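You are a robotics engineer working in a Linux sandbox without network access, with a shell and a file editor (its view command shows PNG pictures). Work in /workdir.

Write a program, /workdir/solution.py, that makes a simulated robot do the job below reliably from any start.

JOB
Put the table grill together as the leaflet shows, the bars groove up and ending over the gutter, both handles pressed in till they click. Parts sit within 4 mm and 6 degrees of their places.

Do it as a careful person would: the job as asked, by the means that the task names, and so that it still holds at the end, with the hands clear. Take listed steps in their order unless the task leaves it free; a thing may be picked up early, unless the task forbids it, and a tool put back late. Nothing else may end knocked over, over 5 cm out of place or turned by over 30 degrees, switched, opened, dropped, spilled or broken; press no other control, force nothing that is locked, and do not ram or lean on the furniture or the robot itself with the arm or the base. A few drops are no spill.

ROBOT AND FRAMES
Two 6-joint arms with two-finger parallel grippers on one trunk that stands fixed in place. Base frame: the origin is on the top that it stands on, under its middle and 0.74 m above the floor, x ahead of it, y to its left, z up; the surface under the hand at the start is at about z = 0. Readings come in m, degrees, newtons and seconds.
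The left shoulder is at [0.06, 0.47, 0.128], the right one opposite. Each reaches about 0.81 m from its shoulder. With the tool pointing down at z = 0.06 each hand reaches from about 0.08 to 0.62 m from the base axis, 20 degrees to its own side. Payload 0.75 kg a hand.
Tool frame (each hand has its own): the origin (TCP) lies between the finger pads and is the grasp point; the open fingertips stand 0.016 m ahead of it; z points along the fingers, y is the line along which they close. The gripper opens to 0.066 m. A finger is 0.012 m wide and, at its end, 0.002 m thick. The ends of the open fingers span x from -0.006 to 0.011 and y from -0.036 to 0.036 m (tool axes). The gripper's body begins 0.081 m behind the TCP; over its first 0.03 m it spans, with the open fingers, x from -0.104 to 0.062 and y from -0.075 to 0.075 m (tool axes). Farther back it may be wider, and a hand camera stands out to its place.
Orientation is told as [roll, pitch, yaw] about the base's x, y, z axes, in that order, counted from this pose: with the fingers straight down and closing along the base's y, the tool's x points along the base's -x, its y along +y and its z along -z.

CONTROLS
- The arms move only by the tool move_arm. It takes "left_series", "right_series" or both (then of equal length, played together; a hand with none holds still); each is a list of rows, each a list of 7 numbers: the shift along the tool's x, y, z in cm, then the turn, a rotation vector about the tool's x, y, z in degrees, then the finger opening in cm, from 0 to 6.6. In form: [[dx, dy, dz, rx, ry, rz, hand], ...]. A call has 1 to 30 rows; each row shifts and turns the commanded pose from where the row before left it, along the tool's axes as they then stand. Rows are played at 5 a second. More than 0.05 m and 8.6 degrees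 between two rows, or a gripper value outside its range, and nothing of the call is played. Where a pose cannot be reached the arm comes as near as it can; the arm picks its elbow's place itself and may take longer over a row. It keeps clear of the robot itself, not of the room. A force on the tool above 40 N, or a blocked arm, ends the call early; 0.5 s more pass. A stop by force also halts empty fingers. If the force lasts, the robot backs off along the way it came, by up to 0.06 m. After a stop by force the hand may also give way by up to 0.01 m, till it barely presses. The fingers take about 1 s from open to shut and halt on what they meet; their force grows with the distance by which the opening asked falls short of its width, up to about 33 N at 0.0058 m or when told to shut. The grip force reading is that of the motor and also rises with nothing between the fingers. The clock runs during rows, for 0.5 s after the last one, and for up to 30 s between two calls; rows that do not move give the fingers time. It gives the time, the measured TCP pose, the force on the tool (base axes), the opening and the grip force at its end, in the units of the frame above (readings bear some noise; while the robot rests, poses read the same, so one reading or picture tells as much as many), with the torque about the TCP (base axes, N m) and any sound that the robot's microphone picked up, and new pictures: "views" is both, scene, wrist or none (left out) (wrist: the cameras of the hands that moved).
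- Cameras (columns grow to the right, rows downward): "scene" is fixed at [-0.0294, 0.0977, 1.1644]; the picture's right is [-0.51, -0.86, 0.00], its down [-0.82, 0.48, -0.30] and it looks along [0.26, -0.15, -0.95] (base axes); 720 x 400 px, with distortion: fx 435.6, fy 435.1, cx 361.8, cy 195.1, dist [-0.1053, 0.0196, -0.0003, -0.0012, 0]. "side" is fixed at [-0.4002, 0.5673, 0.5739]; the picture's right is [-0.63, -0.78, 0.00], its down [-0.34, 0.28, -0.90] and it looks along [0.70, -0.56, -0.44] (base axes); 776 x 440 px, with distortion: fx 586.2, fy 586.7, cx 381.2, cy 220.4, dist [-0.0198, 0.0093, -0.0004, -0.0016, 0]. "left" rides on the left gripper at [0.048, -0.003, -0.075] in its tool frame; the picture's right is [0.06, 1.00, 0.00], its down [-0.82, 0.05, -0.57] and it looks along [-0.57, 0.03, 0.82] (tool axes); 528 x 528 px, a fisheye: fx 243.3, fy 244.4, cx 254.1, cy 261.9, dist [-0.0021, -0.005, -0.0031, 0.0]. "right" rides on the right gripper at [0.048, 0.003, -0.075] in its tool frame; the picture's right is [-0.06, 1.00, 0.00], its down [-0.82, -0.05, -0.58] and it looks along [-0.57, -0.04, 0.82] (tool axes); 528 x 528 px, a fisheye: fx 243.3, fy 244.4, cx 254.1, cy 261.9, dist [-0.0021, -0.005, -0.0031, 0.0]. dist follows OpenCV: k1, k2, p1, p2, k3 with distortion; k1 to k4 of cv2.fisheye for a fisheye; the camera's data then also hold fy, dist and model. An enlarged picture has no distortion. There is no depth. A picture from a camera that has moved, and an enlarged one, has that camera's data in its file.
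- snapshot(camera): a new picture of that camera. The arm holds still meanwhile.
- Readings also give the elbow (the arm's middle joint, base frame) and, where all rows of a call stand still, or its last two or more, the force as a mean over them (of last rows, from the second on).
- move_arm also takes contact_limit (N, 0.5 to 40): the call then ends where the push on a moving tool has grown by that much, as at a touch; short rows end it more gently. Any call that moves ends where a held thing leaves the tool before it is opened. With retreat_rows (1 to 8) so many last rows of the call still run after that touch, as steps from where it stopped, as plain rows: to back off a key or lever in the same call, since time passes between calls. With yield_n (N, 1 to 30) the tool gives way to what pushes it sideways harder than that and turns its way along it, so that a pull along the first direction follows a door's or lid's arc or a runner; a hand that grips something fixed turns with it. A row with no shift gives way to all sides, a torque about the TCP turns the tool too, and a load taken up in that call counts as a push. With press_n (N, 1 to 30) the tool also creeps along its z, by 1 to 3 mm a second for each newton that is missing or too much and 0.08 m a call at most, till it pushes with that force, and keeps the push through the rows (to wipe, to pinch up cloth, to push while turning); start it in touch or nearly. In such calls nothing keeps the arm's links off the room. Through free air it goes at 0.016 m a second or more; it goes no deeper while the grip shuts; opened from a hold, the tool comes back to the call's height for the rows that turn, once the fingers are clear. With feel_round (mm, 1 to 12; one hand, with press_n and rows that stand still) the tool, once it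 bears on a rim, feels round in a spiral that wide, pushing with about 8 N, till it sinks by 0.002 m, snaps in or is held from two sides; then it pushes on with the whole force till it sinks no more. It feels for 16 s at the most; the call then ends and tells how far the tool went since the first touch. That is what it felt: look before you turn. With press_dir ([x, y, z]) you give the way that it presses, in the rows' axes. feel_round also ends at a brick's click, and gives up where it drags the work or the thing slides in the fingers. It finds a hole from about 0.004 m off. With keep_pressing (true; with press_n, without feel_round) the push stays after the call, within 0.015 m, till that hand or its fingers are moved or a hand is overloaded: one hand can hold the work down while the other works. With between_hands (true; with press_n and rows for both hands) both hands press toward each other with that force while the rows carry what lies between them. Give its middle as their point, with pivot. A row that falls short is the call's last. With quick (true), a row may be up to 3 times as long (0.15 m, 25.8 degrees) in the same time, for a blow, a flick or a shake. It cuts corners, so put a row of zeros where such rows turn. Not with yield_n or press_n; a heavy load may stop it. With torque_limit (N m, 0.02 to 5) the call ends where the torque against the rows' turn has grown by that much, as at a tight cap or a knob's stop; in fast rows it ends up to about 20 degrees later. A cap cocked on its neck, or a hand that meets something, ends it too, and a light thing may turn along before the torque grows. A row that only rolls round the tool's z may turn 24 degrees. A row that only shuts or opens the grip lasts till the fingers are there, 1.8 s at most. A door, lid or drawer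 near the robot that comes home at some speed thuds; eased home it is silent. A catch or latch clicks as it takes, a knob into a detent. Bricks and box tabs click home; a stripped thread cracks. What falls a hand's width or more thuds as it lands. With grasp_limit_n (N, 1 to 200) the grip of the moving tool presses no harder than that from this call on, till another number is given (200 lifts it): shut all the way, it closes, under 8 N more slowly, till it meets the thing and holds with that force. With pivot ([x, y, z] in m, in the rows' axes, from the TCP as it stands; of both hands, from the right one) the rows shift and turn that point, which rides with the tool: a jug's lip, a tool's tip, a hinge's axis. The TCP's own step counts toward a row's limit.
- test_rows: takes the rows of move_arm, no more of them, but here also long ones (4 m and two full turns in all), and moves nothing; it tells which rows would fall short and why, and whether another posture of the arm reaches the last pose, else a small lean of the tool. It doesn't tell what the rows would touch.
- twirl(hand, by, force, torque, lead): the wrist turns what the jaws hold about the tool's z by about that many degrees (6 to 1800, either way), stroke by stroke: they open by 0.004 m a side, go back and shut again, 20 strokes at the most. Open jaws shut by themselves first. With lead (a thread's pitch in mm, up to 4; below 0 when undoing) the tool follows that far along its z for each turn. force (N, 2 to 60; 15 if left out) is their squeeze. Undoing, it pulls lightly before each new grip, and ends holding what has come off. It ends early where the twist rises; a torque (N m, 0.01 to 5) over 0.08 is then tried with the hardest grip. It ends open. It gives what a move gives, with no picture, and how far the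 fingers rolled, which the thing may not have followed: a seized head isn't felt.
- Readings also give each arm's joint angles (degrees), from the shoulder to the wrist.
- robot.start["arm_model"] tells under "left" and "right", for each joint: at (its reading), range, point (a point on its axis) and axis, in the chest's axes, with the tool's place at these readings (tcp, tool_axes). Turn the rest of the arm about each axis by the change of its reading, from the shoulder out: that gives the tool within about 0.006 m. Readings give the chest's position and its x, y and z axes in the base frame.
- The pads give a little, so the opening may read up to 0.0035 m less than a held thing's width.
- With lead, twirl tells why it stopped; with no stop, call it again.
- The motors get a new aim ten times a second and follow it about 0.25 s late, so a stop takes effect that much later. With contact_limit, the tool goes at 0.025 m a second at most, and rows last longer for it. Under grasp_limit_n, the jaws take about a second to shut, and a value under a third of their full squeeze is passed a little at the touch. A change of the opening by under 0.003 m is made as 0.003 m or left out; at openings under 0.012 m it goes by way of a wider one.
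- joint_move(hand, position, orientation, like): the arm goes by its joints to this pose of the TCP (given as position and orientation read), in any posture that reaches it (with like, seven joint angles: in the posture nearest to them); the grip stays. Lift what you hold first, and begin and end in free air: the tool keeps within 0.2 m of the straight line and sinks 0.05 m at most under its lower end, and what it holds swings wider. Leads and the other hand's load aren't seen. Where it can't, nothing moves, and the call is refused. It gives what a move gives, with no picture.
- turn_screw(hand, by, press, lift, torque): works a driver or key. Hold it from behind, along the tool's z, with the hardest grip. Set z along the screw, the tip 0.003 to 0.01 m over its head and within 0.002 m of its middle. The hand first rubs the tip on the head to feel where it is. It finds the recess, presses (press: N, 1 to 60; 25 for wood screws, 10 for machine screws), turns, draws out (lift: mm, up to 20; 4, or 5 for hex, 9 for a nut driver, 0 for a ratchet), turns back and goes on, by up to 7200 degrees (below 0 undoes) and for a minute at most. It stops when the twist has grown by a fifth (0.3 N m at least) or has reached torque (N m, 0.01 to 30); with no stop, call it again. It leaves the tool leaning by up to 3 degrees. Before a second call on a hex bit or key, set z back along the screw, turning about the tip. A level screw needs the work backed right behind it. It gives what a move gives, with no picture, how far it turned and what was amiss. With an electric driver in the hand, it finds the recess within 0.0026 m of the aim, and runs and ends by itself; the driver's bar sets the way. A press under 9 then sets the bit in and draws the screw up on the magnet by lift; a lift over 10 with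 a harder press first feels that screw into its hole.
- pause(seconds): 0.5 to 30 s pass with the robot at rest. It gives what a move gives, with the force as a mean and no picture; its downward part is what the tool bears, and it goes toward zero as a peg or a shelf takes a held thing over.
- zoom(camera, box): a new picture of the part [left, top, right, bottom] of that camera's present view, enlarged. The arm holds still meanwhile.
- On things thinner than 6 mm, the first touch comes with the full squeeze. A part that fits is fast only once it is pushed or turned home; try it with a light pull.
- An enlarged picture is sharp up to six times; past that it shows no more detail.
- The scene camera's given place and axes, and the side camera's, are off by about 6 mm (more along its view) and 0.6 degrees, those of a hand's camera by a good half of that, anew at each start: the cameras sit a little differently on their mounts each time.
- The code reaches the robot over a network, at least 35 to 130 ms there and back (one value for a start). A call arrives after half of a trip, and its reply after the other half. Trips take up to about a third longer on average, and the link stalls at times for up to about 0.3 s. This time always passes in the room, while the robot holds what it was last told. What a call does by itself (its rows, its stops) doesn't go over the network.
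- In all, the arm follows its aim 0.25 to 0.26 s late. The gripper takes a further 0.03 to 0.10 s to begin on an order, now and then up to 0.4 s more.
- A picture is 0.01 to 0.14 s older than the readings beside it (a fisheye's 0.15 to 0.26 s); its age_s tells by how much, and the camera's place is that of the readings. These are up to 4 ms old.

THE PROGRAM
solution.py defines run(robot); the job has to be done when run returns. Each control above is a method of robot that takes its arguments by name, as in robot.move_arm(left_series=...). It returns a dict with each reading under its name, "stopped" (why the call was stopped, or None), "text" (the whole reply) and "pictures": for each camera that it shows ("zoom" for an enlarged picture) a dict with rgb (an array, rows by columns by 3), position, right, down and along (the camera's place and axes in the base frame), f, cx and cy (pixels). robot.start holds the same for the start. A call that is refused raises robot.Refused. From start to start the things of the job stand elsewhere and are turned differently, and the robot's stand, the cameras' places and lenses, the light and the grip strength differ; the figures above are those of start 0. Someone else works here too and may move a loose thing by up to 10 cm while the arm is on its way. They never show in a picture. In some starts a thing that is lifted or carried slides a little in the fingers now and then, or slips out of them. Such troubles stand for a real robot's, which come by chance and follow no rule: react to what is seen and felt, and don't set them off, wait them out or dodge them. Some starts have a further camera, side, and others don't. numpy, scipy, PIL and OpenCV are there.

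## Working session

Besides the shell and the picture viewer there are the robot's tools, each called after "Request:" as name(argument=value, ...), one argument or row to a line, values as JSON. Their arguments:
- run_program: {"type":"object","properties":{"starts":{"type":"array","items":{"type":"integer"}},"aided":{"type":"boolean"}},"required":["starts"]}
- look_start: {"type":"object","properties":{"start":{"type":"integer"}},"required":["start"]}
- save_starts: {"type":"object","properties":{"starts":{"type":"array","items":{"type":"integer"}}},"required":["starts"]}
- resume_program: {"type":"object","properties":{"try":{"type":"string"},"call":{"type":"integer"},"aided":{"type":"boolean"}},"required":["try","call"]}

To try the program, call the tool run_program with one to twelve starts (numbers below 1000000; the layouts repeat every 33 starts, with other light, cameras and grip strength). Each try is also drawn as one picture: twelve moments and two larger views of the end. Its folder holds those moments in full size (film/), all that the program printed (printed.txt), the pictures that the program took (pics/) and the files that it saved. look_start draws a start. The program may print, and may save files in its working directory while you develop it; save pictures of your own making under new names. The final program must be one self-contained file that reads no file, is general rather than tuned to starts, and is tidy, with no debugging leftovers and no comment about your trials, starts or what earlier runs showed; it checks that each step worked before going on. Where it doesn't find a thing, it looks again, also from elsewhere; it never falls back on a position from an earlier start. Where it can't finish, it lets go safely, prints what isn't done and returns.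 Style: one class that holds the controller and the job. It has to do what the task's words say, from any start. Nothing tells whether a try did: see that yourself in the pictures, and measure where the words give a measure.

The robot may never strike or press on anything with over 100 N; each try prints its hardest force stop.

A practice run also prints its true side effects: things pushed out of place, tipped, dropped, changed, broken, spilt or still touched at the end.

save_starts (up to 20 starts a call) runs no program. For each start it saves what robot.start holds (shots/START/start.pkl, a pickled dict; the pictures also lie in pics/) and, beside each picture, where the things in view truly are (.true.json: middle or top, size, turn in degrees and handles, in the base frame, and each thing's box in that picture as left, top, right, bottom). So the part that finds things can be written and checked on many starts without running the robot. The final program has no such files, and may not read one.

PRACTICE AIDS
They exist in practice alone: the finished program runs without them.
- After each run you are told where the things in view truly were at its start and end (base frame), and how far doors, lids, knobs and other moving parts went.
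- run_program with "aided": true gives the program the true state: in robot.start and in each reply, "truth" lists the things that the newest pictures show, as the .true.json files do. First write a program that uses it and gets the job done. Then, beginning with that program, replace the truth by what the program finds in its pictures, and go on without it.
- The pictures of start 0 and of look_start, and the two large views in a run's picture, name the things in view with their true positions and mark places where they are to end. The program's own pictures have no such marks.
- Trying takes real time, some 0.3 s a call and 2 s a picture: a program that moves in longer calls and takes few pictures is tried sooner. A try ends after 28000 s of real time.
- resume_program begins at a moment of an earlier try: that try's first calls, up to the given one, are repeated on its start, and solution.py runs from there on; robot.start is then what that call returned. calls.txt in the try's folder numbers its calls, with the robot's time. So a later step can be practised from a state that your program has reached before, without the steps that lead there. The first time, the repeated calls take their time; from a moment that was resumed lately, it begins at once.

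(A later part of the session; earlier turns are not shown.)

```bash
cd /workdir && cat src/d_find.py
```

```text
# ---------------------------------------------------------------- finding things

STOCK = {"pan": 1, "bar": 6, "handle": 2, "gutter": 1, "brick": 2, "cup": 1, "rail": 2, "block": 1, "rail rack": 1,
         "bar rack": 1}
# The ways a thing can lie: its turn about x and y from upright, the yaw after which its look repeats, and how much
# better it has to fit in that way than in the usual one.
RESTS = {"firebox": [(0, 0, 360, 0)], "pan": [(0, 0, 180, 0)], "block": [(0, 0, 180, 0)],
         "bar rack": [(0, 0, 180, 0)], "rail rack": [(0, 0, 180, 0)],
         "bar": [(0, 0, 180, 0), (41, 0, 360, 0.07), (90, 0, 360, 0.12), (180, 0, 180, 0.12)],
         "handle": [(85, 0, 360, 0), (62, 0, 360, 0.01), (0, 0, 180, 0.08), (110, 0, 360, 0.03), (75, 15, 360, 0.03),
                    (75, -15, 360, 0.03)],
         "gutter": [(0, 0, 180, 0), (90, 0, 360, 0.13)], "brick": [(0, 0, 180, 0), (90, 0, 180, 0.05)],
         "cup": [(0, 0, 1, 0), (90, 0, 360, 0.05)], "rail": [(0, 0, 180, 0), (90, 0, 360, 0)]}
# Colour beside the table's (logarithms of brightness, red over green, blue over green), and its spread.
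WOOD = ((-0.18, 0, -0.01), (0.25, 0.04, 0.06))
STEEL = ((-0.13, -0.17, 0.21), (0.35, 0.05, 0.06))
COLOURS = {"firebox": ((-0.53, -0.18, 0.26), (0.3, 0.05, 0.06)), "leaflet": ((0.42, -0.17, 0.24), (0.25, 0.05, 0.08)),
           "pan": ((-0.35, -0.07, 0.15), (0.25, 0.03, 0.04)), "bar": ((-0.68, -0.38, 0.6), (0.35, 0.11, 0.15)),
           "handle": ((-0.48, 0.33, -0.07), (0.3, 0.1, 0.12)), "brick": ((0.22, -0.01, -0.04), (0.12, 0.03, 0.04)),
           "rail": ((-0.33, -0.1, 0.13), (0.35, 0.07, 0.09)), "gutter": STEEL, "cup": STEEL,
           "block": WOOD, "bar rack": WOOD, "rail rack": WOOD}
FIXTURES = ("leaflet", "block", "bar rack", "rail rack")
CELL = 2.5 * MM
DIRECTIONS = 12


def tones(log):
    return np.stack([log.mean(-1), log[..., 0] - log[..., 1], log[..., 2] - log[..., 1]], -1)


def likeness(kind, colour):
    mean, deviation = COLOURS[kind]
    return 1 / (1 + (((colour - np.float32(mean)) / np.float32(deviation)) ** 2).sum(-1) / 4) ** 2


def rest_pose(kind, about_x, about_y):
    T = spin(y=about_y) @ spin(x=about_x)
    return shifted(T, -UP * apply(T, SHAPES[kind].corners)[:, 2].min())


def top_points(shape, T, count=24):
    """Points of the shape's surface, evenly spread as seen from above, in its own frame."""
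    corners = apply(T, shape.corners)
    low, high = corners.min(0), corners.max(0)
    feet = np.random.default_rng(0).uniform(low, high, (25 * count, 3))
    columns = feet[:, None] * [1, 1, 0] + np.arange(high[2], low[2] - MM, -0.7 * MM)[:, None] * UP
    columns = apply(inv(T), columns)
    points = []
    for column in columns:
        inside = depth_inside(shape, column) > 0
        if inside.any() and len(points) < count:
            points.append(column[inside.argmax()])
    return np.array(points)


def balanced(directions):
    """Weights that lend the few edges of a rare direction more say."""
    alike = (np.abs(directions @ directions.T) > 0.95).sum(1)
    return alike ** -0.5 / (alike ** -0.5).sum()


def top_view(views, low, high):
    """Pictures taken from one place, laid on the table with two pixels to a cell; and where they show it."""
    x, y = (np.arange(a, b, CELL / 2) for a, b in zip(low, high))
    grid = np.stack([*np.meshgrid(x, y, indexing="ij"), np.zeros((len(x), len(y)))], -1)
    image, best = np.zeros(grid.shape, np.float32), np.zeros(grid.shape[:2])
    for view in views:
        pixels = project(view, apply(inv(view.T), grid))
        shown = in_view(view, pixels, 1)
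        layer = np.log(sample(view.image, pixels))
        if (shown & (best > 0)).any():
            layer += np.median((image - layer)[shown & (best > 0)], axis=0)
        quality = shown * view.f[0] * np.clip(np.minimum(pixels, view.size - pixels).min(-1) / 10, 0, 1)
        image[quality > best] = layer[quality > best]
        best = np.maximum(best, quality)
    return image, best > 0


def edge_maps(image, shown):
    """For each direction of an edge's normal: how clearly such an edge runs through or near each cell."""
    image = cv2.GaussianBlur(image, (0, 0), 0.7)
    slopes = np.gradient(image, axis=(0, 1))
    shown = cv2.erode(shown.astype(np.uint8), np.ones((7, 7)))
    i, j = np.mgrid[-5:6, -5:6]
    maps = []
    for angle in np.arange(DIRECTIONS) * np.pi / DIRECTIONS:
        c, s = np.cos(angle), np.sin(angle)
        kernel = np.exp(-(c * i + s * j) ** 2 / 0.5 - (c * j - s * i) ** 2 / 10)
        across, along = (norm(cv2.filter2D(slopes[0] * float(a) + slopes[1] * float(b), -1, kernel / kernel.sum()), axis=2)
                         for a, b in ((c, s), (-s, c)))
        strength = np.maximum(across - 1.5 * along, 0) ** 2
        strength = cv2.dilate(strength / (strength + 0.025 ** 2), np.ones((3, 3))) * shown
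        maps.append((strength - 0.5 * cv2.blur(strength, (25, 25)))[::2, ::2])
    return np.array(maps)


def make_chart(views, low, high):
    """The table between two corners as seen from one place: its edges, and its colours beside the table's own."""
    image, shown = top_view(views, low, high)
    colour = tones(image)
    warmth = colour[..., 1] - colour[..., 2]
    colour -= np.median(colour[shown & (np.abs(warmth - np.percentile(warmth[shown], 70)) < 0.1)], axis=0)
    return Record(views=views, low=low, eye=views[0].T[:3, 3], shown=shown, colour=colour, maps=edge_maps(image, shown))


def shadow_of(eye, points):
    """Where the eye sees points against the table."""
    return eye[:2] + (points - eye)[..., :2] * eye[2] / np.maximum(eye[2] - points[..., 2:], 0.01)


def chart_pixels(chart, points):
    return (shadow_of(chart.eye, points) - chart.low)[..., ::-1] / (CELL / 2)


def direction_of(runs):
    """The numbers of the edge maps for lines on the table."""
    return np.rint(np.arctan2(runs[..., 0], -runs[..., 1]) * DIRECTIONS / np.pi).astype(int) % DIRECTIONS


@functools.cache
def spots_of(kind, rest):
    return top_points(SHAPES[kind], rest_pose(kind, *RESTS[kind][rest][:2]))


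def guesses(chart, kind, maps, free, lift=0.0):
    """Likely poses of a thing at some height, the best first, from sliding its outline over the chart's maps."""
    shape, pad, low, eye = SHAPES[kind], 130, chart.low, chart.eye
    hue = likeness(kind, chart.colour)[::2, ::2] * free
    stack = np.pad(np.clip(np.array([*maps, hue]) * free * 150 + 75, 0, 255).astype(np.uint8),
                   ((0, 0), (pad, 2 * pad), (pad, 2 * pad)), constant_values=75)
    size = int(np.clip(0.17 * eye[2] / CELL, 24, 90))
    windows = np.lib.stride_tricks.sliding_window_view(stack, (size, size), (1, 2))
    promising = cv2.dilate(cv2.blur(hue, (4, 4)), np.ones((31, 31))) > 0.4
    found = []
    for number, (about_x, about_y, period, _) in enumerate(RESTS[kind]):
        rest = shifted(rest_pose(kind, about_x, about_y), lift * UP)
        mid, half = apply(rest, shape.mid), shape.half @ rest[:3, :3].T
        usable = np.flatnonzero(~hidden_by(shape, apply(inv(rest), 50 * UP), shape.mid)
                                & (np.abs(half[:, 2]) < 0.8 * norm(half, axis=1)))
        weight = balanced(half[usable] / norm(half[usable], axis=1)[:, None])
        chosen = usable[np.searchsorted(np.cumsum(weight), (np.arange(110) + 0.5) / 110)]
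        faces = apply(rest, spots_of(kind, number)[:16])
        yaws = np.arange(0, period, np.clip(0.25 / norm(mid[:, :2], axis=1).max(), 2, 12)) * DEG
        turns = np.swapaxes(about(2, yaws), 1, 2)
        points = np.vstack([mid[chosen], faces]) @ turns
        halves, one, other = (v[chosen] @ rest[:3, :3].T @ turns for v in (shape.half, shape.one, shape.other))
        for i, j in itertools.product(*(range(0, n, size) for n in hue.shape)):
            if not promising[i:i + size, j:j + size].any():
                continue
            sight = eye - [*(low + CELL * (np.array([i, j]) + size / 2)), 0]
            flat = shadow_of(sight, points)
            cells = np.clip(np.rint(flat / CELL).astype(int), -pad, pad) + [i + pad, j + pad]
            bins = direction_of(shadow_of(sight, points[:, :110] + halves) - flat[:, :110])
            facing = one @ sight > 0, other @ sight > 0
            seen = np.where(shape.smooth[chosen], np.abs(one @ sight) < 0.25 * norm(sight), facing[0] | facing[1])
            scores = np.zeros((len(yaws), size, size), np.float32)
            for k, (cell, use) in enumerate(zip(cells, seen)):
                edges = windows[bins[k, use], cell[:110][use, 0], cell[:110][use, 1]].sum(0, dtype=np.uint16)
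                hues = windows[-1, cell[110:, 0], cell[110:, 1]].sum(0, dtype=np.uint16)
                scores[k] = edges * np.float32(1 / max(use.sum(), 1)) + hues * np.float32(0.5 / len(faces))
            top = scores.max(0)
            for a, b in np.argwhere((top == cv2.dilate(top, np.ones((5, 5)))) & (top > 165)):
                T = pose([*(low + CELL * np.array([i + a, j + b])), 0], about(2, yaws[scores[:, a, b].argmax()]))
                found.append(Record(kind=kind, T=T @ rest, rest=number, score=(top[a, b] - 112.5) / 150))
    return sorted(found, key=lambda guess: -guess.score)


def conviction(fit):
    """How far a fit stands out from what chance edges would give."""
    return ((fit.support + fit.firmness) / 2 - 0.3) * fit.count


def resting_spread(kind, T):
    """How far a guessed pose may be off."""
    if kind == "handle":
        return spread((3, 3, 3), (12, 6, 6), T[:3, :3])
    return spread((2.5, 2.5, 1), (8, 1, 1.5) if kind == "bar" else (1.5, 1, 1.5), T[:3, :3])


def find_leaflet(chart):
    """The leaflet's board, from where a broad and deep field of white begins."""
    white = (chart.shown & (likeness("leaflet", chart.colour) > 0.3)).astype(np.float32)
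    band = cv2.blur(white, (round(0.42 / (CELL / 2)), 3), borderType=cv2.BORDER_CONSTANT)
    broad = (band.max(1) > 0.5).astype(np.float32)
    rows = np.flatnonzero((broad > 0) & (np.convolve(broad, np.ones(60))[59:] > 40))
    if not len(rows):
        return []
    foot = chart.low + CELL / 2 * np.array([rows[0], band[rows[0]:rows[0] + 10].mean(0).argmax()])
    return [Record(kind="leaflet", T=pose([*foot, 0]))]


def racks_under(kind, things):
    """Poses of a rack that would hold the most of the bars or rails found."""
    if kind == "bar rack":
        held = [level(t.T) @ spin(z=90) for t in things if t.kind == "bar"]
        seats = np.array([[x * MM, 0, 0] for x in NOTCHES])
    else:
        held = [level(t.T) for t in things if t.kind == "rail"]
        seats = np.array([[0, s * 25 * MM, 0] for s in SIDES])
    poses = [T @ pose(-seat) for T in held for seat in seats]
    filled = [sum(norm(apply(P, seats) - T[:3, 3], axis=1).min() < 0.008 for T in held) for P in poses]
    return [Record(kind=kind, rest=0, score=0, T=P) for P, n in zip(poses, filled) if n == max(filled)]


def judge(chart, guess, things, covariance):
    """Fits a guess to the chart's pictures, and scores it by its edges and its colour."""
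    shape = SHAPES[guess.kind]
    blockers = [(SHAPES[t.kind], t.T) for t in things if t.kind not in FIXTURES]
    outline = apply(guess.T, shape.mid[::3])
    sights = [Record(view=v, camera=v.T, doubt=None, blockers=blockers) for v in chart.views[1:] or chart.views
              if in_view(v, project(v, apply(inv(v.T), outline))).any()]
    fit = fit_pose(sights, shape, guess.T, covariance, tries=12)
    colour = sample(chart.colour, chart_pixels(chart, apply(fit.T, spots_of(guess.kind, guess.rest)))[None])[0]
    score = 0.45 * fit.support + 0.3 * fit.firmness + 0.25 * likeness(guess.kind, colour).mean()
    return Record(kind=guess.kind, T=fit.T, rest=guess.rest, score=score, eye=chart.eye, count=fit.count)


def uncovered(chart, things):
    """Where the chart shows none of these things."""
    free = chart.shown.astype(np.uint8)
    for thing in things:
        for solid in SHAPES[thing.kind].solids:
            cv2.fillConvexPoly(free, cv2.convexHull(np.rint(chart_pixels(chart, apply(thing.T, solid))).astype(np.int32)), 0)
    return free


def survey(chart, wanted, known):
    """Seeks the wanted numbers of things on the table."""
    things = list(known)

    def unclaimed(kind):
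        """Where the things known so far leave room to see one of this kind."""
        return uncovered(chart, [t for t in things if t.kind == kind or t.kind not in FIXTURES[kind != "handle":]])

    def is_free(guess):
        pixels = chart_pixels(chart, apply(guess.T, spots_of(guess.kind, guess.rest)))
        return sample(free, pixels[None]).mean() > (0.2 if guess.kind in FIXTURES else 0.6)

    def rated(guess):
        fit = judge(chart, guess, things, resting_spread(guess.kind, guess.T))
        fit.score -= RESTS[guess.kind][guess.rest][3]
        return fit

    for kind, count in wanted.items():
        if not count:
            continue
        free, fits = unclaimed(kind), []
        waiting = racks_under(kind, things) if kind.endswith("rack") else []
        if kind != "bar rack":
            waiting += guesses(chart, kind, chart.maps, free[::2, ::2])
        for _ in range(25 + 5 * count):
            waiting = [g for g in waiting[:400] if is_free(g)]
            if not count or not waiting:
                break
            first, rivals = waiting[0], {}
            near = [g for g in waiting if norm((g.T - first.T)[:2, 3]) < (0.03 if kind == "handle" else 0.012)]
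            for guess in near:
                rivals.setdefault(guess.rest, guess)
            waiting = [g for g in waiting if g is not first and not any(
                g.rest == r.rest and norm((g.T - r.T)[:2, 3]) < 0.008 for r in rivals.values())]
            fits.append(max(map(rated, rivals.values()), key=lambda f: f.score))
            if fits[-1].score > 0.64 and is_free(fits[-1]) and kind != "bar rack":
                things.append(fits.pop())
                free, count = unclaimed(kind), count - 1
        for fit in sorted(fits, key=lambda f: -f.score):
            if count and fit.score > (0.25 if kind == "bar rack" else 0.42) and is_free(fit):
                things.append(fit)
                free, count = unclaimed(kind), count - 1
    return things[len(known):]


def middle_of(kind, T):
    return apply(T, (SHAPES[kind].low + SHAPES[kind].high) / 2)


def alike(one, other, distance=0.014):
    """Whether two finds stand for the same thing at the same place."""
    return (one.kind == other.kind and norm(middle_of(one.kind, one.T) - middle_of(one.kind, other.T)) < distance
            and (one.kind == "cup" or abs(one.T[:3, 0] @ other.T[:3, 0]) > 0.95))


def unrest(kind, poses, solids):
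    """For poses of a part: by how much one of its ends floats over what should bear it, or sinks into it."""
    spheres = shape_spheres(SHAPES[kind], poses)
    front = (spheres[0, :, :3] - middle_of(kind, poses[0])) @ poses[0, :3, 0] > 0
    gaps = [np.minimum(clearance(end, solids, 0.02), height_of(end)) for end in (spheres[:, front], spheres[:, ~front])]
    return np.abs(np.array(gaps) - MM).max(0)


def leanings(kind, T, eye, solids):
    """The poses that look much like T from the eye, and in which both ends of the part bear on something."""
    middle = middle_of(kind, T)
    ray, across = (eye - middle) / (eye - middle)[2], level(T)[:3, 1]
    pitches = np.arange(-42, 43, 21 if kind in ("handle", "cup") else 6) * DEG + np.arcsin(T[2, 0])
    poses = np.array([pose(middle + ray * (height - middle[2]), turn(across * pitch)) @ pose(-middle) @ T
                      for height in np.arange(0.006, 0.15, 0.009) for pitch in pitches])
    misfit = unrest(kind, poses, solids)
    return poses[[k for k in np.argsort(misfit) if misfit[k] < 0.006]]


def strays(chart, kind, known):
    """Likely poses, the best first, of a part that may have fallen anywhere, also onto or against the known things."""
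    solids = [(SHAPES[t.kind], t.T) for t in known if t.kind != "leaflet"]
    explained = np.zeros(chart.maps.shape, np.uint8)
    for shape, T in solids:
        sight = Record(view=chart.views[0], camera=chart.views[0].T, blockers=[s for s in solids if s[1] is not T])
        mid, half = seen_pieces(sight, shape, T)
        ends = np.stack([chart_pixels(chart, mid + s * half) / 2 for s in SIDES], 1)
        for number, line in zip(direction_of((ends[:, 1] - ends[:, 0])[:, ::-1]), np.rint(ends).astype(np.int32)):
            for k in (-1, 0, 1):
                cv2.polylines(explained[(number + k) % DIRECTIONS], [line], False, 1, 2)
    maps = np.where(explained > 0, np.minimum(chart.maps, 0.25), chart.maps)
    free = uncovered(chart, [t for t in known if t.kind == "leaflet"])
    found = [g for lift in (0.01, 0.05, 0.1) for g in guesses(chart, kind, maps, free[::2, ::2], lift)]
    places, fits = [], []
    for guess in sorted(found, key=lambda g: -g.score)[:300]:
        place = Record(kind=kind, T=pose([*shadow_of(chart.eye, middle_of(kind, guess.T)), 0]) @ level(pose(axes=guess.T[:3, :3])))
        if len(places) < 14 and sum(alike(place, other, 0.02) for other in places) < 2:
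            places.append(place)
            for T in leanings(kind, guess.T, chart.eye, solids)[:6]:
                fit = judge(chart, Record(kind=kind, T=T, rest=guess.rest), known, spread(4, (12, 3, 2), T[:3, :3]))
                fit.score += guess.score
                fits.append(fit)
    best = []
    for fit in sorted(fits, key=lambda f: -f.score):
        if fit.count > 15 and not any(alike(fit, other, 0.025) for other in best + known):
            best.append(fit)
    return best
```

```bash
cd /workdir && cat src/c_arm.py src/e_steps.py src/b_parts.py
```

```text
# ---------------------------------------------------------------- the arms

DOWN_AXES = np.diag([-1.0, 1.0, -1.0])
JOINTS = [0, 1, 3, 4, 5, 6]
ELBOW_SET_OFF = np.arctan2(0.05955, 0.3)


def about(axis, angles):
    """Rotation matrices about the x (0), y (1) or z (2) axis."""
    angles = np.asarray(angles)
    R = np.zeros(angles.shape + (3, 3))
    i, j = (axis + 1) % 3, (axis + 2) % 3
    R[..., axis, axis] = 1
    R[..., i, i] = R[..., j, j] = np.cos(angles)
    R[..., j, i] = np.sin(angles)
    R[..., i, j] = -R[..., j, i]
    return R


def read_pose(reply, hand):
    axes = Rotation.from_euler("xyz", reply[hand + "_orientation"], degrees=True).as_matrix() @ DOWN_AXES
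    return pose(reply[hand + "_position"], axes)


def rows_through(poses, opening):
    """The rows that lead through tool poses; a step too long for one row is split."""
    rows = []
    for A, B in zip(poses, poses[1:]):
        twist = twist_between(A, B)
        count = int(max(norm(twist[:3]) / 0.049, norm(twist[3:]) / (8.4 * DEG))) + 1
        for k in range(count):
            axes = nudged(A, twist * k / count)[:3, :3]
            rows.append([*(twist[:3] @ axes * 100 / count), *(twist[3:] @ axes / DEG / count), 100 * opening])
    return np.round(rows, 5).tolist()


def separation(A, B, radius):
    """How far apart poses are; a turn counts as the way of a point at this radius."""
    return np.maximum(norm((A - B)[..., :3, 3], axis=-1), radius * norm((A - B)[..., :3, :3], axis=(-2, -1)) / np.sqrt(2))


def arm_geometry(start, hand):
    model = start["arm_model"][hand]
    points = np.array(model["point"])
    signs = np.where(np.isin(JOINTS, (0, 4, 6)), np.sign(model["axis"][0][2]), 1)
    limits = np.sort(np.array(model["range"])[JOINTS] * signs[:, None] * DEG, axis=1) + [5 * DEG, -5 * DEG]
    return Record(shoulder=points[1] + start["chest position"], upper=norm(points[3] - points[1]),
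                  fore=norm(points[5] - points[3]), tool=norm(model["tcp"] - points[5]), limits=limits)


def forward(arm, q):
    """Tool poses at joint angles q, with each joint's axis and a point on it."""
    waist = about(2, q[..., 0])
    fore = waist @ about(1, q[..., 1] + q[..., 2])
    roll = fore @ about(2, q[..., 3])
    tool = roll @ about(1, q[..., 4]) @ about(2, q[..., 5])
    elbow = arm.shoulder + arm.upper * (waist @ about(1, q[..., 1] + ELBOW_SET_OFF))[..., 2]
    wrist = elbow + arm.fore * fore[..., 2]
    T = np.zeros(q.shape[:-1] + (4, 4))
    T[..., :3, :3], T[..., :3, 3], T[..., 3, 3] = tool, wrist + arm.tool * tool[..., 2], 1
    shoulder = np.broadcast_to(arm.shoulder, elbow.shape)
    axes = np.stack([waist[..., 2], waist[..., 1], waist[..., 1], fore[..., 2], roll[..., 1], tool[..., 2]], -2)
    return T, axes, np.stack([shoulder, shoulder, elbow, wrist, wrist, wrist], -2)


def inverse(arm, T):
    """Joint angles, elbow up and wrist bent forward, for tool poses; and the angle left to the nearest limit."""
    wrist = T[..., :3, 3] - arm.tool * T[..., :3, 2] - arm.shoulder
    reach = norm(wrist, axis=-1)
    bend = (reach ** 2 - arm.upper ** 2 - arm.fore ** 2) / (2 * arm.upper * arm.fore)
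    elbow = np.arccos(np.clip(bend, -1, 1))
    lean = np.arctan2(norm(wrist[..., :2], axis=-1), wrist[..., 2])
    lean = lean - np.arctan2(arm.fore * np.sin(elbow), arm.upper + arm.fore * np.cos(elbow))
    waist = np.arctan2(wrist[..., 1], wrist[..., 0])
    R = np.swapaxes(about(2, waist) @ about(1, lean + elbow), -1, -2) @ T[..., :3, :3]
    q = np.stack([waist, lean - ELBOW_SET_OFF, elbow + ELBOW_SET_OFF, np.arctan2(R[..., 1, 2], R[..., 0, 2]),
                  np.arccos(np.clip(R[..., 2, 2], -1, 1)), np.arctan2(R[..., 2, 1], -R[..., 2, 0])], -1)
    slack = np.minimum(q - arm.limits[:, 0], arm.limits[:, 1] - q).min(-1)
    off_axis = (norm(wrist[..., :2], axis=-1) - 0.1) * 4
    return q, np.min([slack, off_axis, elbow - 16 * DEG, 140 * DEG - elbow, q[..., 4] - 10 * DEG], axis=0)


def finger_shape():
    """The finger on the tool's +y side, with its tip's inner face at y = 0."""
    def section(half_width, y, z):
        return box((-half_width, half_width), y, (z,))
    solids = [np.vstack([section(6, (0, 1.5), 16), section(22, (0, 25), -39)]), box((-20, 20), (0, 40), (-78, -39))]
    solids += [prism(circle((s * 15.5, -48), 11.5, 8), 1, (0, 25)) for s in SIDES]
    return make_shape(solids)


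def finger_spheres():
    spheres = [(x, 15.5, z, 11.5) for x in (-15.5, 0, 15.5) for z in (-48, -64)]
    for u in np.linspace(0, 1, 12):
        for x in np.linspace(-1, 1, 3 if u < 0.4 else 5) * (6 + 16 * u):
            spheres += [(x, 1.5 + 23.5 * u, 16 - 55 * u, u), (x, 3 * u, 16 - 55 * u, 0)]
    return np.array(spheres) * MM


FINGER, FINGER_SPHERES = finger_shape(), finger_spheres()
PALM = make_shape([box((-32, 32), (-77, 77), (-105, -73)), box((32, 66), (-30, 30), (-105, -68)),
                   box((-115, -32), (-30, 30), (-145, -90)), box((-35, 35), (-35, 35), (-235, -105))], step=100)
PALM_SPHERES = np.array([(x, y, -90, 19) for x in (-13, 13) for y in range(-60, 61, 20)]
                        + [(47, -14, -87, 21), (47, 14, -87, 21), (-50, 0, -115, 29), (-88, 0, -118, 33)]
                        + [(0, 0, z, 39) for z in (-130, -165, -200)]) * MM
LINK = make_shape([box((-40, 40), (-40, 40), (-40, 345))], step=400)
MAST = make_shape([prism(circle((0, 0), 57, 8), 2, (0, 80)), prism(circle((0, 0), 38, 8), 2, (80, 130)),
                   np.vstack([prism(circle((x, 0), 28, 8), 2, (z,)) for x, z in ((0, 130), (-140, 620))])], step=600)
FOOT = make_shape([prism(circle((0, 0), 100, 8), 2, (0, 80)), prism(circle((0, 0), 65, 8), 2, (80, 170))], step=600)


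def carried(T, spheres):
    """Spheres (x, y, z, radius) at each of the poses T."""
    centres = spheres[:, :3] @ np.swapaxes(T[..., :3, :3], -1, -2) + T[..., None, :3, 3]
    return np.concatenate([centres, np.broadcast_to(spheres[:, 3:], centres.shape[:-1] + (1,))], -1)


def gripper_spheres(T, gap):
    """The spheres of grippers at the poses T, each with its own gap."""
    spheres = carried(T, np.vstack([FINGER_SPHERES, FINGER_SPHERES * [1, -1, 1, 1], PALM_SPHERES]))
    side = np.repeat([0.5, -0.5, 0], [len(FINGER_SPHERES), len(FINGER_SPHERES), len(PALM_SPHERES)])
    spheres[..., :3] += (np.asarray(gap)[..., None] * side)[..., None] * T[..., None, :3, 1]
    return spheres


def shape_spheres(shape, T):
    """Points on the edges of a shape at the poses T, as spheres without size."""
    return carried(T, np.insert(shape.mid[::len(shape.mid) // 80 + 1], 3, 0, axis=1))


def height_of(spheres):
    return (spheres[..., 2] - spheres[..., 3]).min(-1)


def gripper_solids(T, gap):
    return [(FINGER, T @ spin(z=z) @ pose([0, gap / 2, 0])) for z in (0, 180)] + [(PALM, T)]


def link_solids(arm, q):
    _, axes, points = forward(arm, q)
    links = []
    for start, end in ((points[1], points[2]), (points[2], points[3])):
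        along = (end - start) / norm(end - start)
        links.append((LINK, pose(start, np.column_stack([np.cross(axes[1], along), axes[1], along]))))
    return links


def forearm_spheres(arm, q):
    points = forward(arm, q)[2]
    centres = points[..., 2:3, :] + np.linspace(0, 0.85, 7)[:, None] * (points[..., 3:4, :] - points[..., 2:3, :])
    return np.concatenate([centres, np.full(centres.shape[:-1] + (1,), 0.035)], -1)


def clearances(spheres, solids, horizon=0.04):
    """The distance of each set of spheres from each of the (shape, pose) pairs, told up to a horizon."""
    centres, radii = spheres[..., :3], spheres[..., 3]
    rooms = np.full(radii.shape[:-1] + (len(solids),), horizon)
    low, high = (f(centres.reshape(-1, 3), axis=0) + s * (horizon + 0.04) for f, s in ((np.min, -1), (np.max, 1)))
    for k, (shape, T) in enumerate(solids):
        corners = apply(T, shape.corners)
        if (corners.max(0) < low).any() or (corners.min(0) > high).any():
            continue
        local = (centres - T[:3, 3]) @ T[:3, :3]
        near = np.maximum(shape.low - local, local - shape.high).max(-1) - radii < horizon
        if near.any():
            room = np.full(radii.shape, horizon)
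            room[near] = -depth_inside(shape, local[near]) - radii[near]
            rooms[..., k] = np.minimum(room.min(-1), horizon)
    return rooms


def clearance(spheres, solids, horizon=0.04):
    return clearances(spheres, solids, horizon).min(-1, initial=horizon)
# ---------------------------------------------------------------- the leaflet's steps, and ways to hold the parts

def make_step(name, kind, place, slope=0.0, cant=0.0, mouth=8.0, yaw=0.0):
    """A part's seat in the firebox. It is let go canted about its lower edge; its guides begin `mouth` higher."""
    seat = pose(np.array(place) * MM) @ spin(x=slope) @ spin(z=yaw)
    edge = pose([0, -np.sign(cant) * SHAPES[kind].high[1], 0])
    return Record(name=name, kind=kind, seat=seat, loose=seat @ edge @ spin(x=cant) @ inv(edge), mouth=mouth * MM,
                  lead=np.sign(cant) * np.array([0, 2.5 * MM, 0]),
                  care=3 if kind == "handle" else 1, hover=max(125 - place[2], mouth + 25) * MM)


STEPS = ([make_step(f"brick {n}", "brick", (0, s * 35.5, 32), cant=s * 9, mouth=6) for n, s in enumerate(SIDES, 1)]
         + [make_step("ember pan", "pan", (0, 0, 52), mouth=49),
            make_step("grease cup", "cup", (96, -104, 22.8), mouth=6),
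            make_step("gutter", "gutter", (0, -99.5, 65.7)),
            make_step("upper rail", "rail", (0, 55, 83), mouth=18),
            make_step("lower rail", "rail", (0, -55, 78), mouth=18)]
         + [make_step(f"bar {n}", "bar", (x, -8, 99), slope=2.6, yaw=90) for n, x in enumerate(NOTCHES, 1)]
         + [make_step(f"handle {n}", "handle", (s * 134, 0, 130.8), mouth=20.5, yaw=90) for n, s in enumerate(SIDES, 1)])

# The parts that bar the way to a part once they are in.
COVERS = {"brick": ("pan",), "pan": ("rail",), "cup": ("gutter",), "gutter": ("bar",), "rail": ("bar",)}
# Pinches across a part's length: y and z of the fingertips, the hand's roll about x, the width (mm), and a cost.
PINCHES = {
    "brick": [(0, 7, 0, 50, 0), (0, 9, 10, 50, 5), (0, 9, -10, 50, 5), (0, 12.5, 12, 50, 12), (0, 12.5, -12, 50, 12)]
             + [(s * 10, 10, -s * 90, 20, 1) for s in SIDES],
    "pan": [(s * 44.6, 5.5, 0, 1.8, 0) for s in SIDES],
    "cup": [(0, 14, 0, 36, 0), (0, 22, 0, 36, 1), (0, 20, 180, 36, 1)],
    "gutter": [(0, 5, 0, 26.6, 0), (0, 13, 180, 26.6, 0)] + [(s * 12.55, 5.5, 0, 1.5, 0.2) for s in SIDES]
              + [(-s * 4, 9, -s * 90, 18, 1) for s in SIDES],
    "rail": [(0, 9, 0, 4, 0), (0, 21, 180, 4, 0), (0, 19, 0, 4, 8)] + [(-s * 2, 15, -s * 90, 30, 0) for s in SIDES],
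    "bar": [(0, 3.5, 0, 24, 0), (0, 7.5, 0, 24, 2.5), (0, 21, 180, 24, 0.5)]
           + [(-s * 7.5, 7.7, -s * 49, 21.5, 4) for s in SIDES],
    "handle": [(6 * np.sin(r * DEG), -6 * np.cos(r * DEG), r, 18.4, (r / 90) ** 2 / 2) for r in range(-135, 136, 15)],
}
# Pinches across a handle's peg: the place along it (mm), and a cost.
PEG_PINCHES = ((-25, 4), (-52, 6))
# Places along the part (mm), and the distance from its middle that costs one point.
SLIDES = {"brick": ((0, 10, 20), 10), "pan": ((0, 25, 50), 25), "cup": ((0,), 1), "gutter": ((0, 25, 50), 35),
          "rail": ((0, 38, 76), 45), "bar": ((0, 20, 40, 60), 35), "handle": ((0, 12, 28), 20)}


@functools.cache
def symmetries(kind):
    """Changes of a part's pose that leave it looking the same."""
    turns = [spin(z=z) for z in range(0, 360, 15 if kind == "cup" else 180)]
    if kind == "brick":
        turns += [pose([0, 0, 20 * MM]) @ spin(x=180) @ T for T in turns]
    return np.array(turns)


@functools.cache
def grasps_of(kind):
    """Tool poses in the part's frame at which a hand can close on it; those that a symmetry links form a family."""
    slides, scale = SLIDES[kind]
    slides = sorted({s * x for x in slides for s in SIDES})
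    tilts = range(-40, 41, 20) if kind == "handle" else range(-60, 61, 5 if kind == "cup" else 10)
    pinches = [(pose(np.array([x, y, z]) * MM) @ spin(x=roll + 180), width, cost + (x / scale) ** 2)
               for (y, z, roll, width, cost), x in itertools.product(PINCHES[kind], slides)]
    if kind == "handle":
        pinches += [(pose(np.array([28, 0, z]) * MM) @ spin(y=90) @ spin(x=roll) @ pose([0, 0, 5 * MM]), 6, cost)
                    for z, cost in PEG_PINCHES for roll in (60, 75, 90, 105, 120, -60, -75, -90, -105, -120)]
    rows = []
    for (T, width, cost), tilt, flip in itertools.product(pinches, tilts, (0, 180)):
        back = 6 * abs(np.sin(tilt * DEG)) + 8 * np.cos(tilt * DEG)
        T = T @ pose([0, 0, -back * MM]) @ spin(y=tilt) @ spin(z=flip) @ pose([0, 0, -8 * MM])
        rows.append((T, width * MM, cost + (tilt / 30) ** 2))
    T, width, cost = map(np.array, zip(*rows))
    wide, shut = (clearance(gripper_spheres(T, width + extra), [(SHAPES[kind], np.eye(4))], 0.005) for extra in (0.01, 0))
    fits = np.flatnonzero((wide > 2 * MM) & (shut > (-0.3 if kind == "handle" else -3) * MM))
    T = (symmetries(kind)[:, None] @ T[fits]).reshape(-1, 4, 4)
    _, first, number = np.unique(T.round(5).reshape(-1, 16) + 0.0, axis=0, return_index=True, return_inverse=True)
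    family, source = number.reshape(-1, len(fits)).min(0)[first % len(fits)], fits[first % len(fits)]
    return Record(T=T[first], width=width[source], cost=cost[source], family=family)


def crowding(kind, T, width, options):
    """The cost of closing a second hand at each of the grasps `options` while one holds the part at T."""
    grasps = grasps_of(kind)
    spheres = gripper_spheres(grasps.T[options], grasps.width[options] + 0.012)
    room = clearance(spheres, gripper_solids(T, width + 0.012), 0.015)
    return np.where(room > 0.006, (0.015 - room) / 0.005, np.inf)


def mismatch(kind, T, goal):
    """The distance and the angle by which a part lies off a goal, whichever way round."""
    angles = [norm(twist_between(T, G)[3:]) for G in goal @ symmetries(kind)]
    angle = np.arccos(min(T[:3, 2] @ goal[:3, 2], 1)) if kind == "cup" else min(angles)
    return norm(middle_of(kind, T) - middle_of(kind, goal)), angle


def rolled(kind, T, eye):
    """A part's pose, and its other rests about the same axis, which look much the same from a distant eye."""
    rolls = {"bar": (0, 41, -41, 90, -90), "gutter": (0, 90, -90), "rail": (0, 90, -90),
             "handle": (0, 45, -45, 66, -66, 85, -85, 108, -108)}.get(kind, ())
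    mark = np.zeros(3) if kind == "handle" else middle_of(kind, np.eye(4))
    ray, poses = apply(T, mark) - eye, [T]
    for roll in rolls:
        R = level(T) @ rest_pose(kind, roll, 0)
        R = shifted(R, eye + ray * (apply(R, mark)[2] - eye[2]) / ray[2] - apply(R, mark))
        if np.dot(mismatch(kind, R, T), (200, 5)) > 1:
            poses.append(R)
    return poses
# ---------------------------------------------------------------- the grill's parts and their stands (mm)

NOTCHES = (-95, -57, -19, 19, 57, 95)
SIDES = (-1, 1)


def firebox_shape():
    """Its origin is on the table under the body's middle; the gutter's side is -y, the cup's end +x."""
    solids = tray(125, 80, (28, 92), 3, 4)
    solids += [box((-101, 101), (-9.3, 9.3), (32, 36)), prism(circle((96, -104), 22, 24), 2, (18, 28.7))]
    rings = [((96, -104), 18.6, 28.7)]
    for s in SIDES:
        solids += [box((s * 125, s * 143), (-40, 40), (64, 88)),
                   box((s * 101, s * 105), (-61.5, 61.5), (32, 38)),
                   box((-105, 105), (s * 61.5, s * 65.5), (32, 38)),
                   box((s * 42, s * 58), (-80, -117), (62.6, 65.7)),
                   box((s * 42, s * 58), (-114, -117), (65.7, 73.7)),
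                   box((s * 42, s * 58), (-80, -85), (65.7, 73.7))]
        for t, top, floor in ((1, 101, 83), (-1, 96, 78)):
            rings.append(((s * 134, t * 28), 3.2, 88))
            for u in SIDES:
                post = [(t * 55 + u * y, z) for y, z in ((2.5, 50), (6.5, 50), (6.5, top), (4.5, top), (2.5, top - 4))]
                solids.append(prism(post, 0, (s * 115, s * 122)))
            solids.append(box((s * 115, s * 122), (t * 52.5, t * 57.5), (floor - 6, floor)))
            hip = box((s * 100, s * 118), (t * 55, t * 73), (28,))
            solids.append(np.vstack([hip, hip + [s * 8, t * 8, -28]]))
    return make_shape(solids, rings)


def bar_shape():
    solids = []
    for s in SIDES:
        solids += [prism([(0, 0), (s * 12, 10.4), (s * 10.5, 11.3), (0, 2)], 0, (-95, 95)),
                   prism([(s * 12, 10.4), (s * 12, 18), (s * 10.5, 18), (s * 10.5, 11.3)], 0, (-95, 95))]
    return make_shape(solids)


def comb(half_length, height, depth, ends, chamfer=0):
    """A strip with six notches."""
    low = height - depth
    solids = [prism([(a, 0), (b, 0), (b, low), (b - 12.5, height), (a + 12.5, height), (a, low)], 1, ends)
              for a, b in zip(NOTCHES, NOTCHES[1:])]
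    for s in SIDES:
        outline = [(95, 0), (half_length - chamfer, 0), (half_length, chamfer), (half_length, height),
                   (107.5, height), (95, low)]
        solids.append(prism([(s * x, z) for x, z in outline], 1, ends))
    return solids


def handle_shape():
    """Its origin is the middle of the grip; the pegs point along -z."""
    solids = [np.vstack([prism(circle((0, 0), 9.2), 0, (-36.7, 36.7)), prism(circle((0, 0), 7), 0, (-40, 40))])]
    for s in SIDES:
        centre = (s * 28, 0)
        solids += [np.vstack([prism(circle(centre, 3, 16), 2, (-5, -58.8)), prism(circle(centre, 1.7, 16), 2, (-62.3,))]),
                   prism(circle(centre, 6, 16), 2, (-42.3, -38.3))]
    return make_shape(solids, step=7)


def rail_rack_shape():
    solids = [box((-100, 100), (-40, 40), (0, 5))]
    solids += [box((s * 72, s * 88), y, (5, 15.5)) for s in SIDES for y in ((-40, -27.8), (-22.2, 22.2), (27.8, 40))]
    return make_shape(solids)


SHAPES = {
    "firebox": firebox_shape(),
    "brick": make_shape([box((-100, 100), (-25, 25), (0, 20))], rounding=1.3),
    "pan": make_shape(tray(119.5, 45.5, (0, 19), 1.8, 1.8)),
    "cup": make_shape([prism(circle((0, 0), 18, 24), 2, (0, 34))], [((0, 0), 16.5, 34)]),
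    "gutter": make_shape(tray(110, 13.3, (0, 18), 1.5, 1.5)),
    "rail": make_shape(comb(121, 30, 11.15, (-2, 2), 3)),
    "bar": bar_shape(),
    "handle": handle_shape(),
    "rail rack": rail_rack_shape(),
    "bar rack": make_shape(comb(122, 21, 11.15, (-60, -50)) + comb(122, 21, 11.15, (50, 60))
                           + [box((-8, 8), (-50, 50), (0, 5))]),
    "block": make_shape([box((-45, 45), (-50, 50), (0, 24))],
                        [((s * 28, t * 33), 3.4, 24) for s in SIDES for t in SIDES]),
    "leaflet": make_shape([prism([(0, 0), (3, 0), (152, 257), (149, 257)], 1, (-215, 215))], step=20),
}
```

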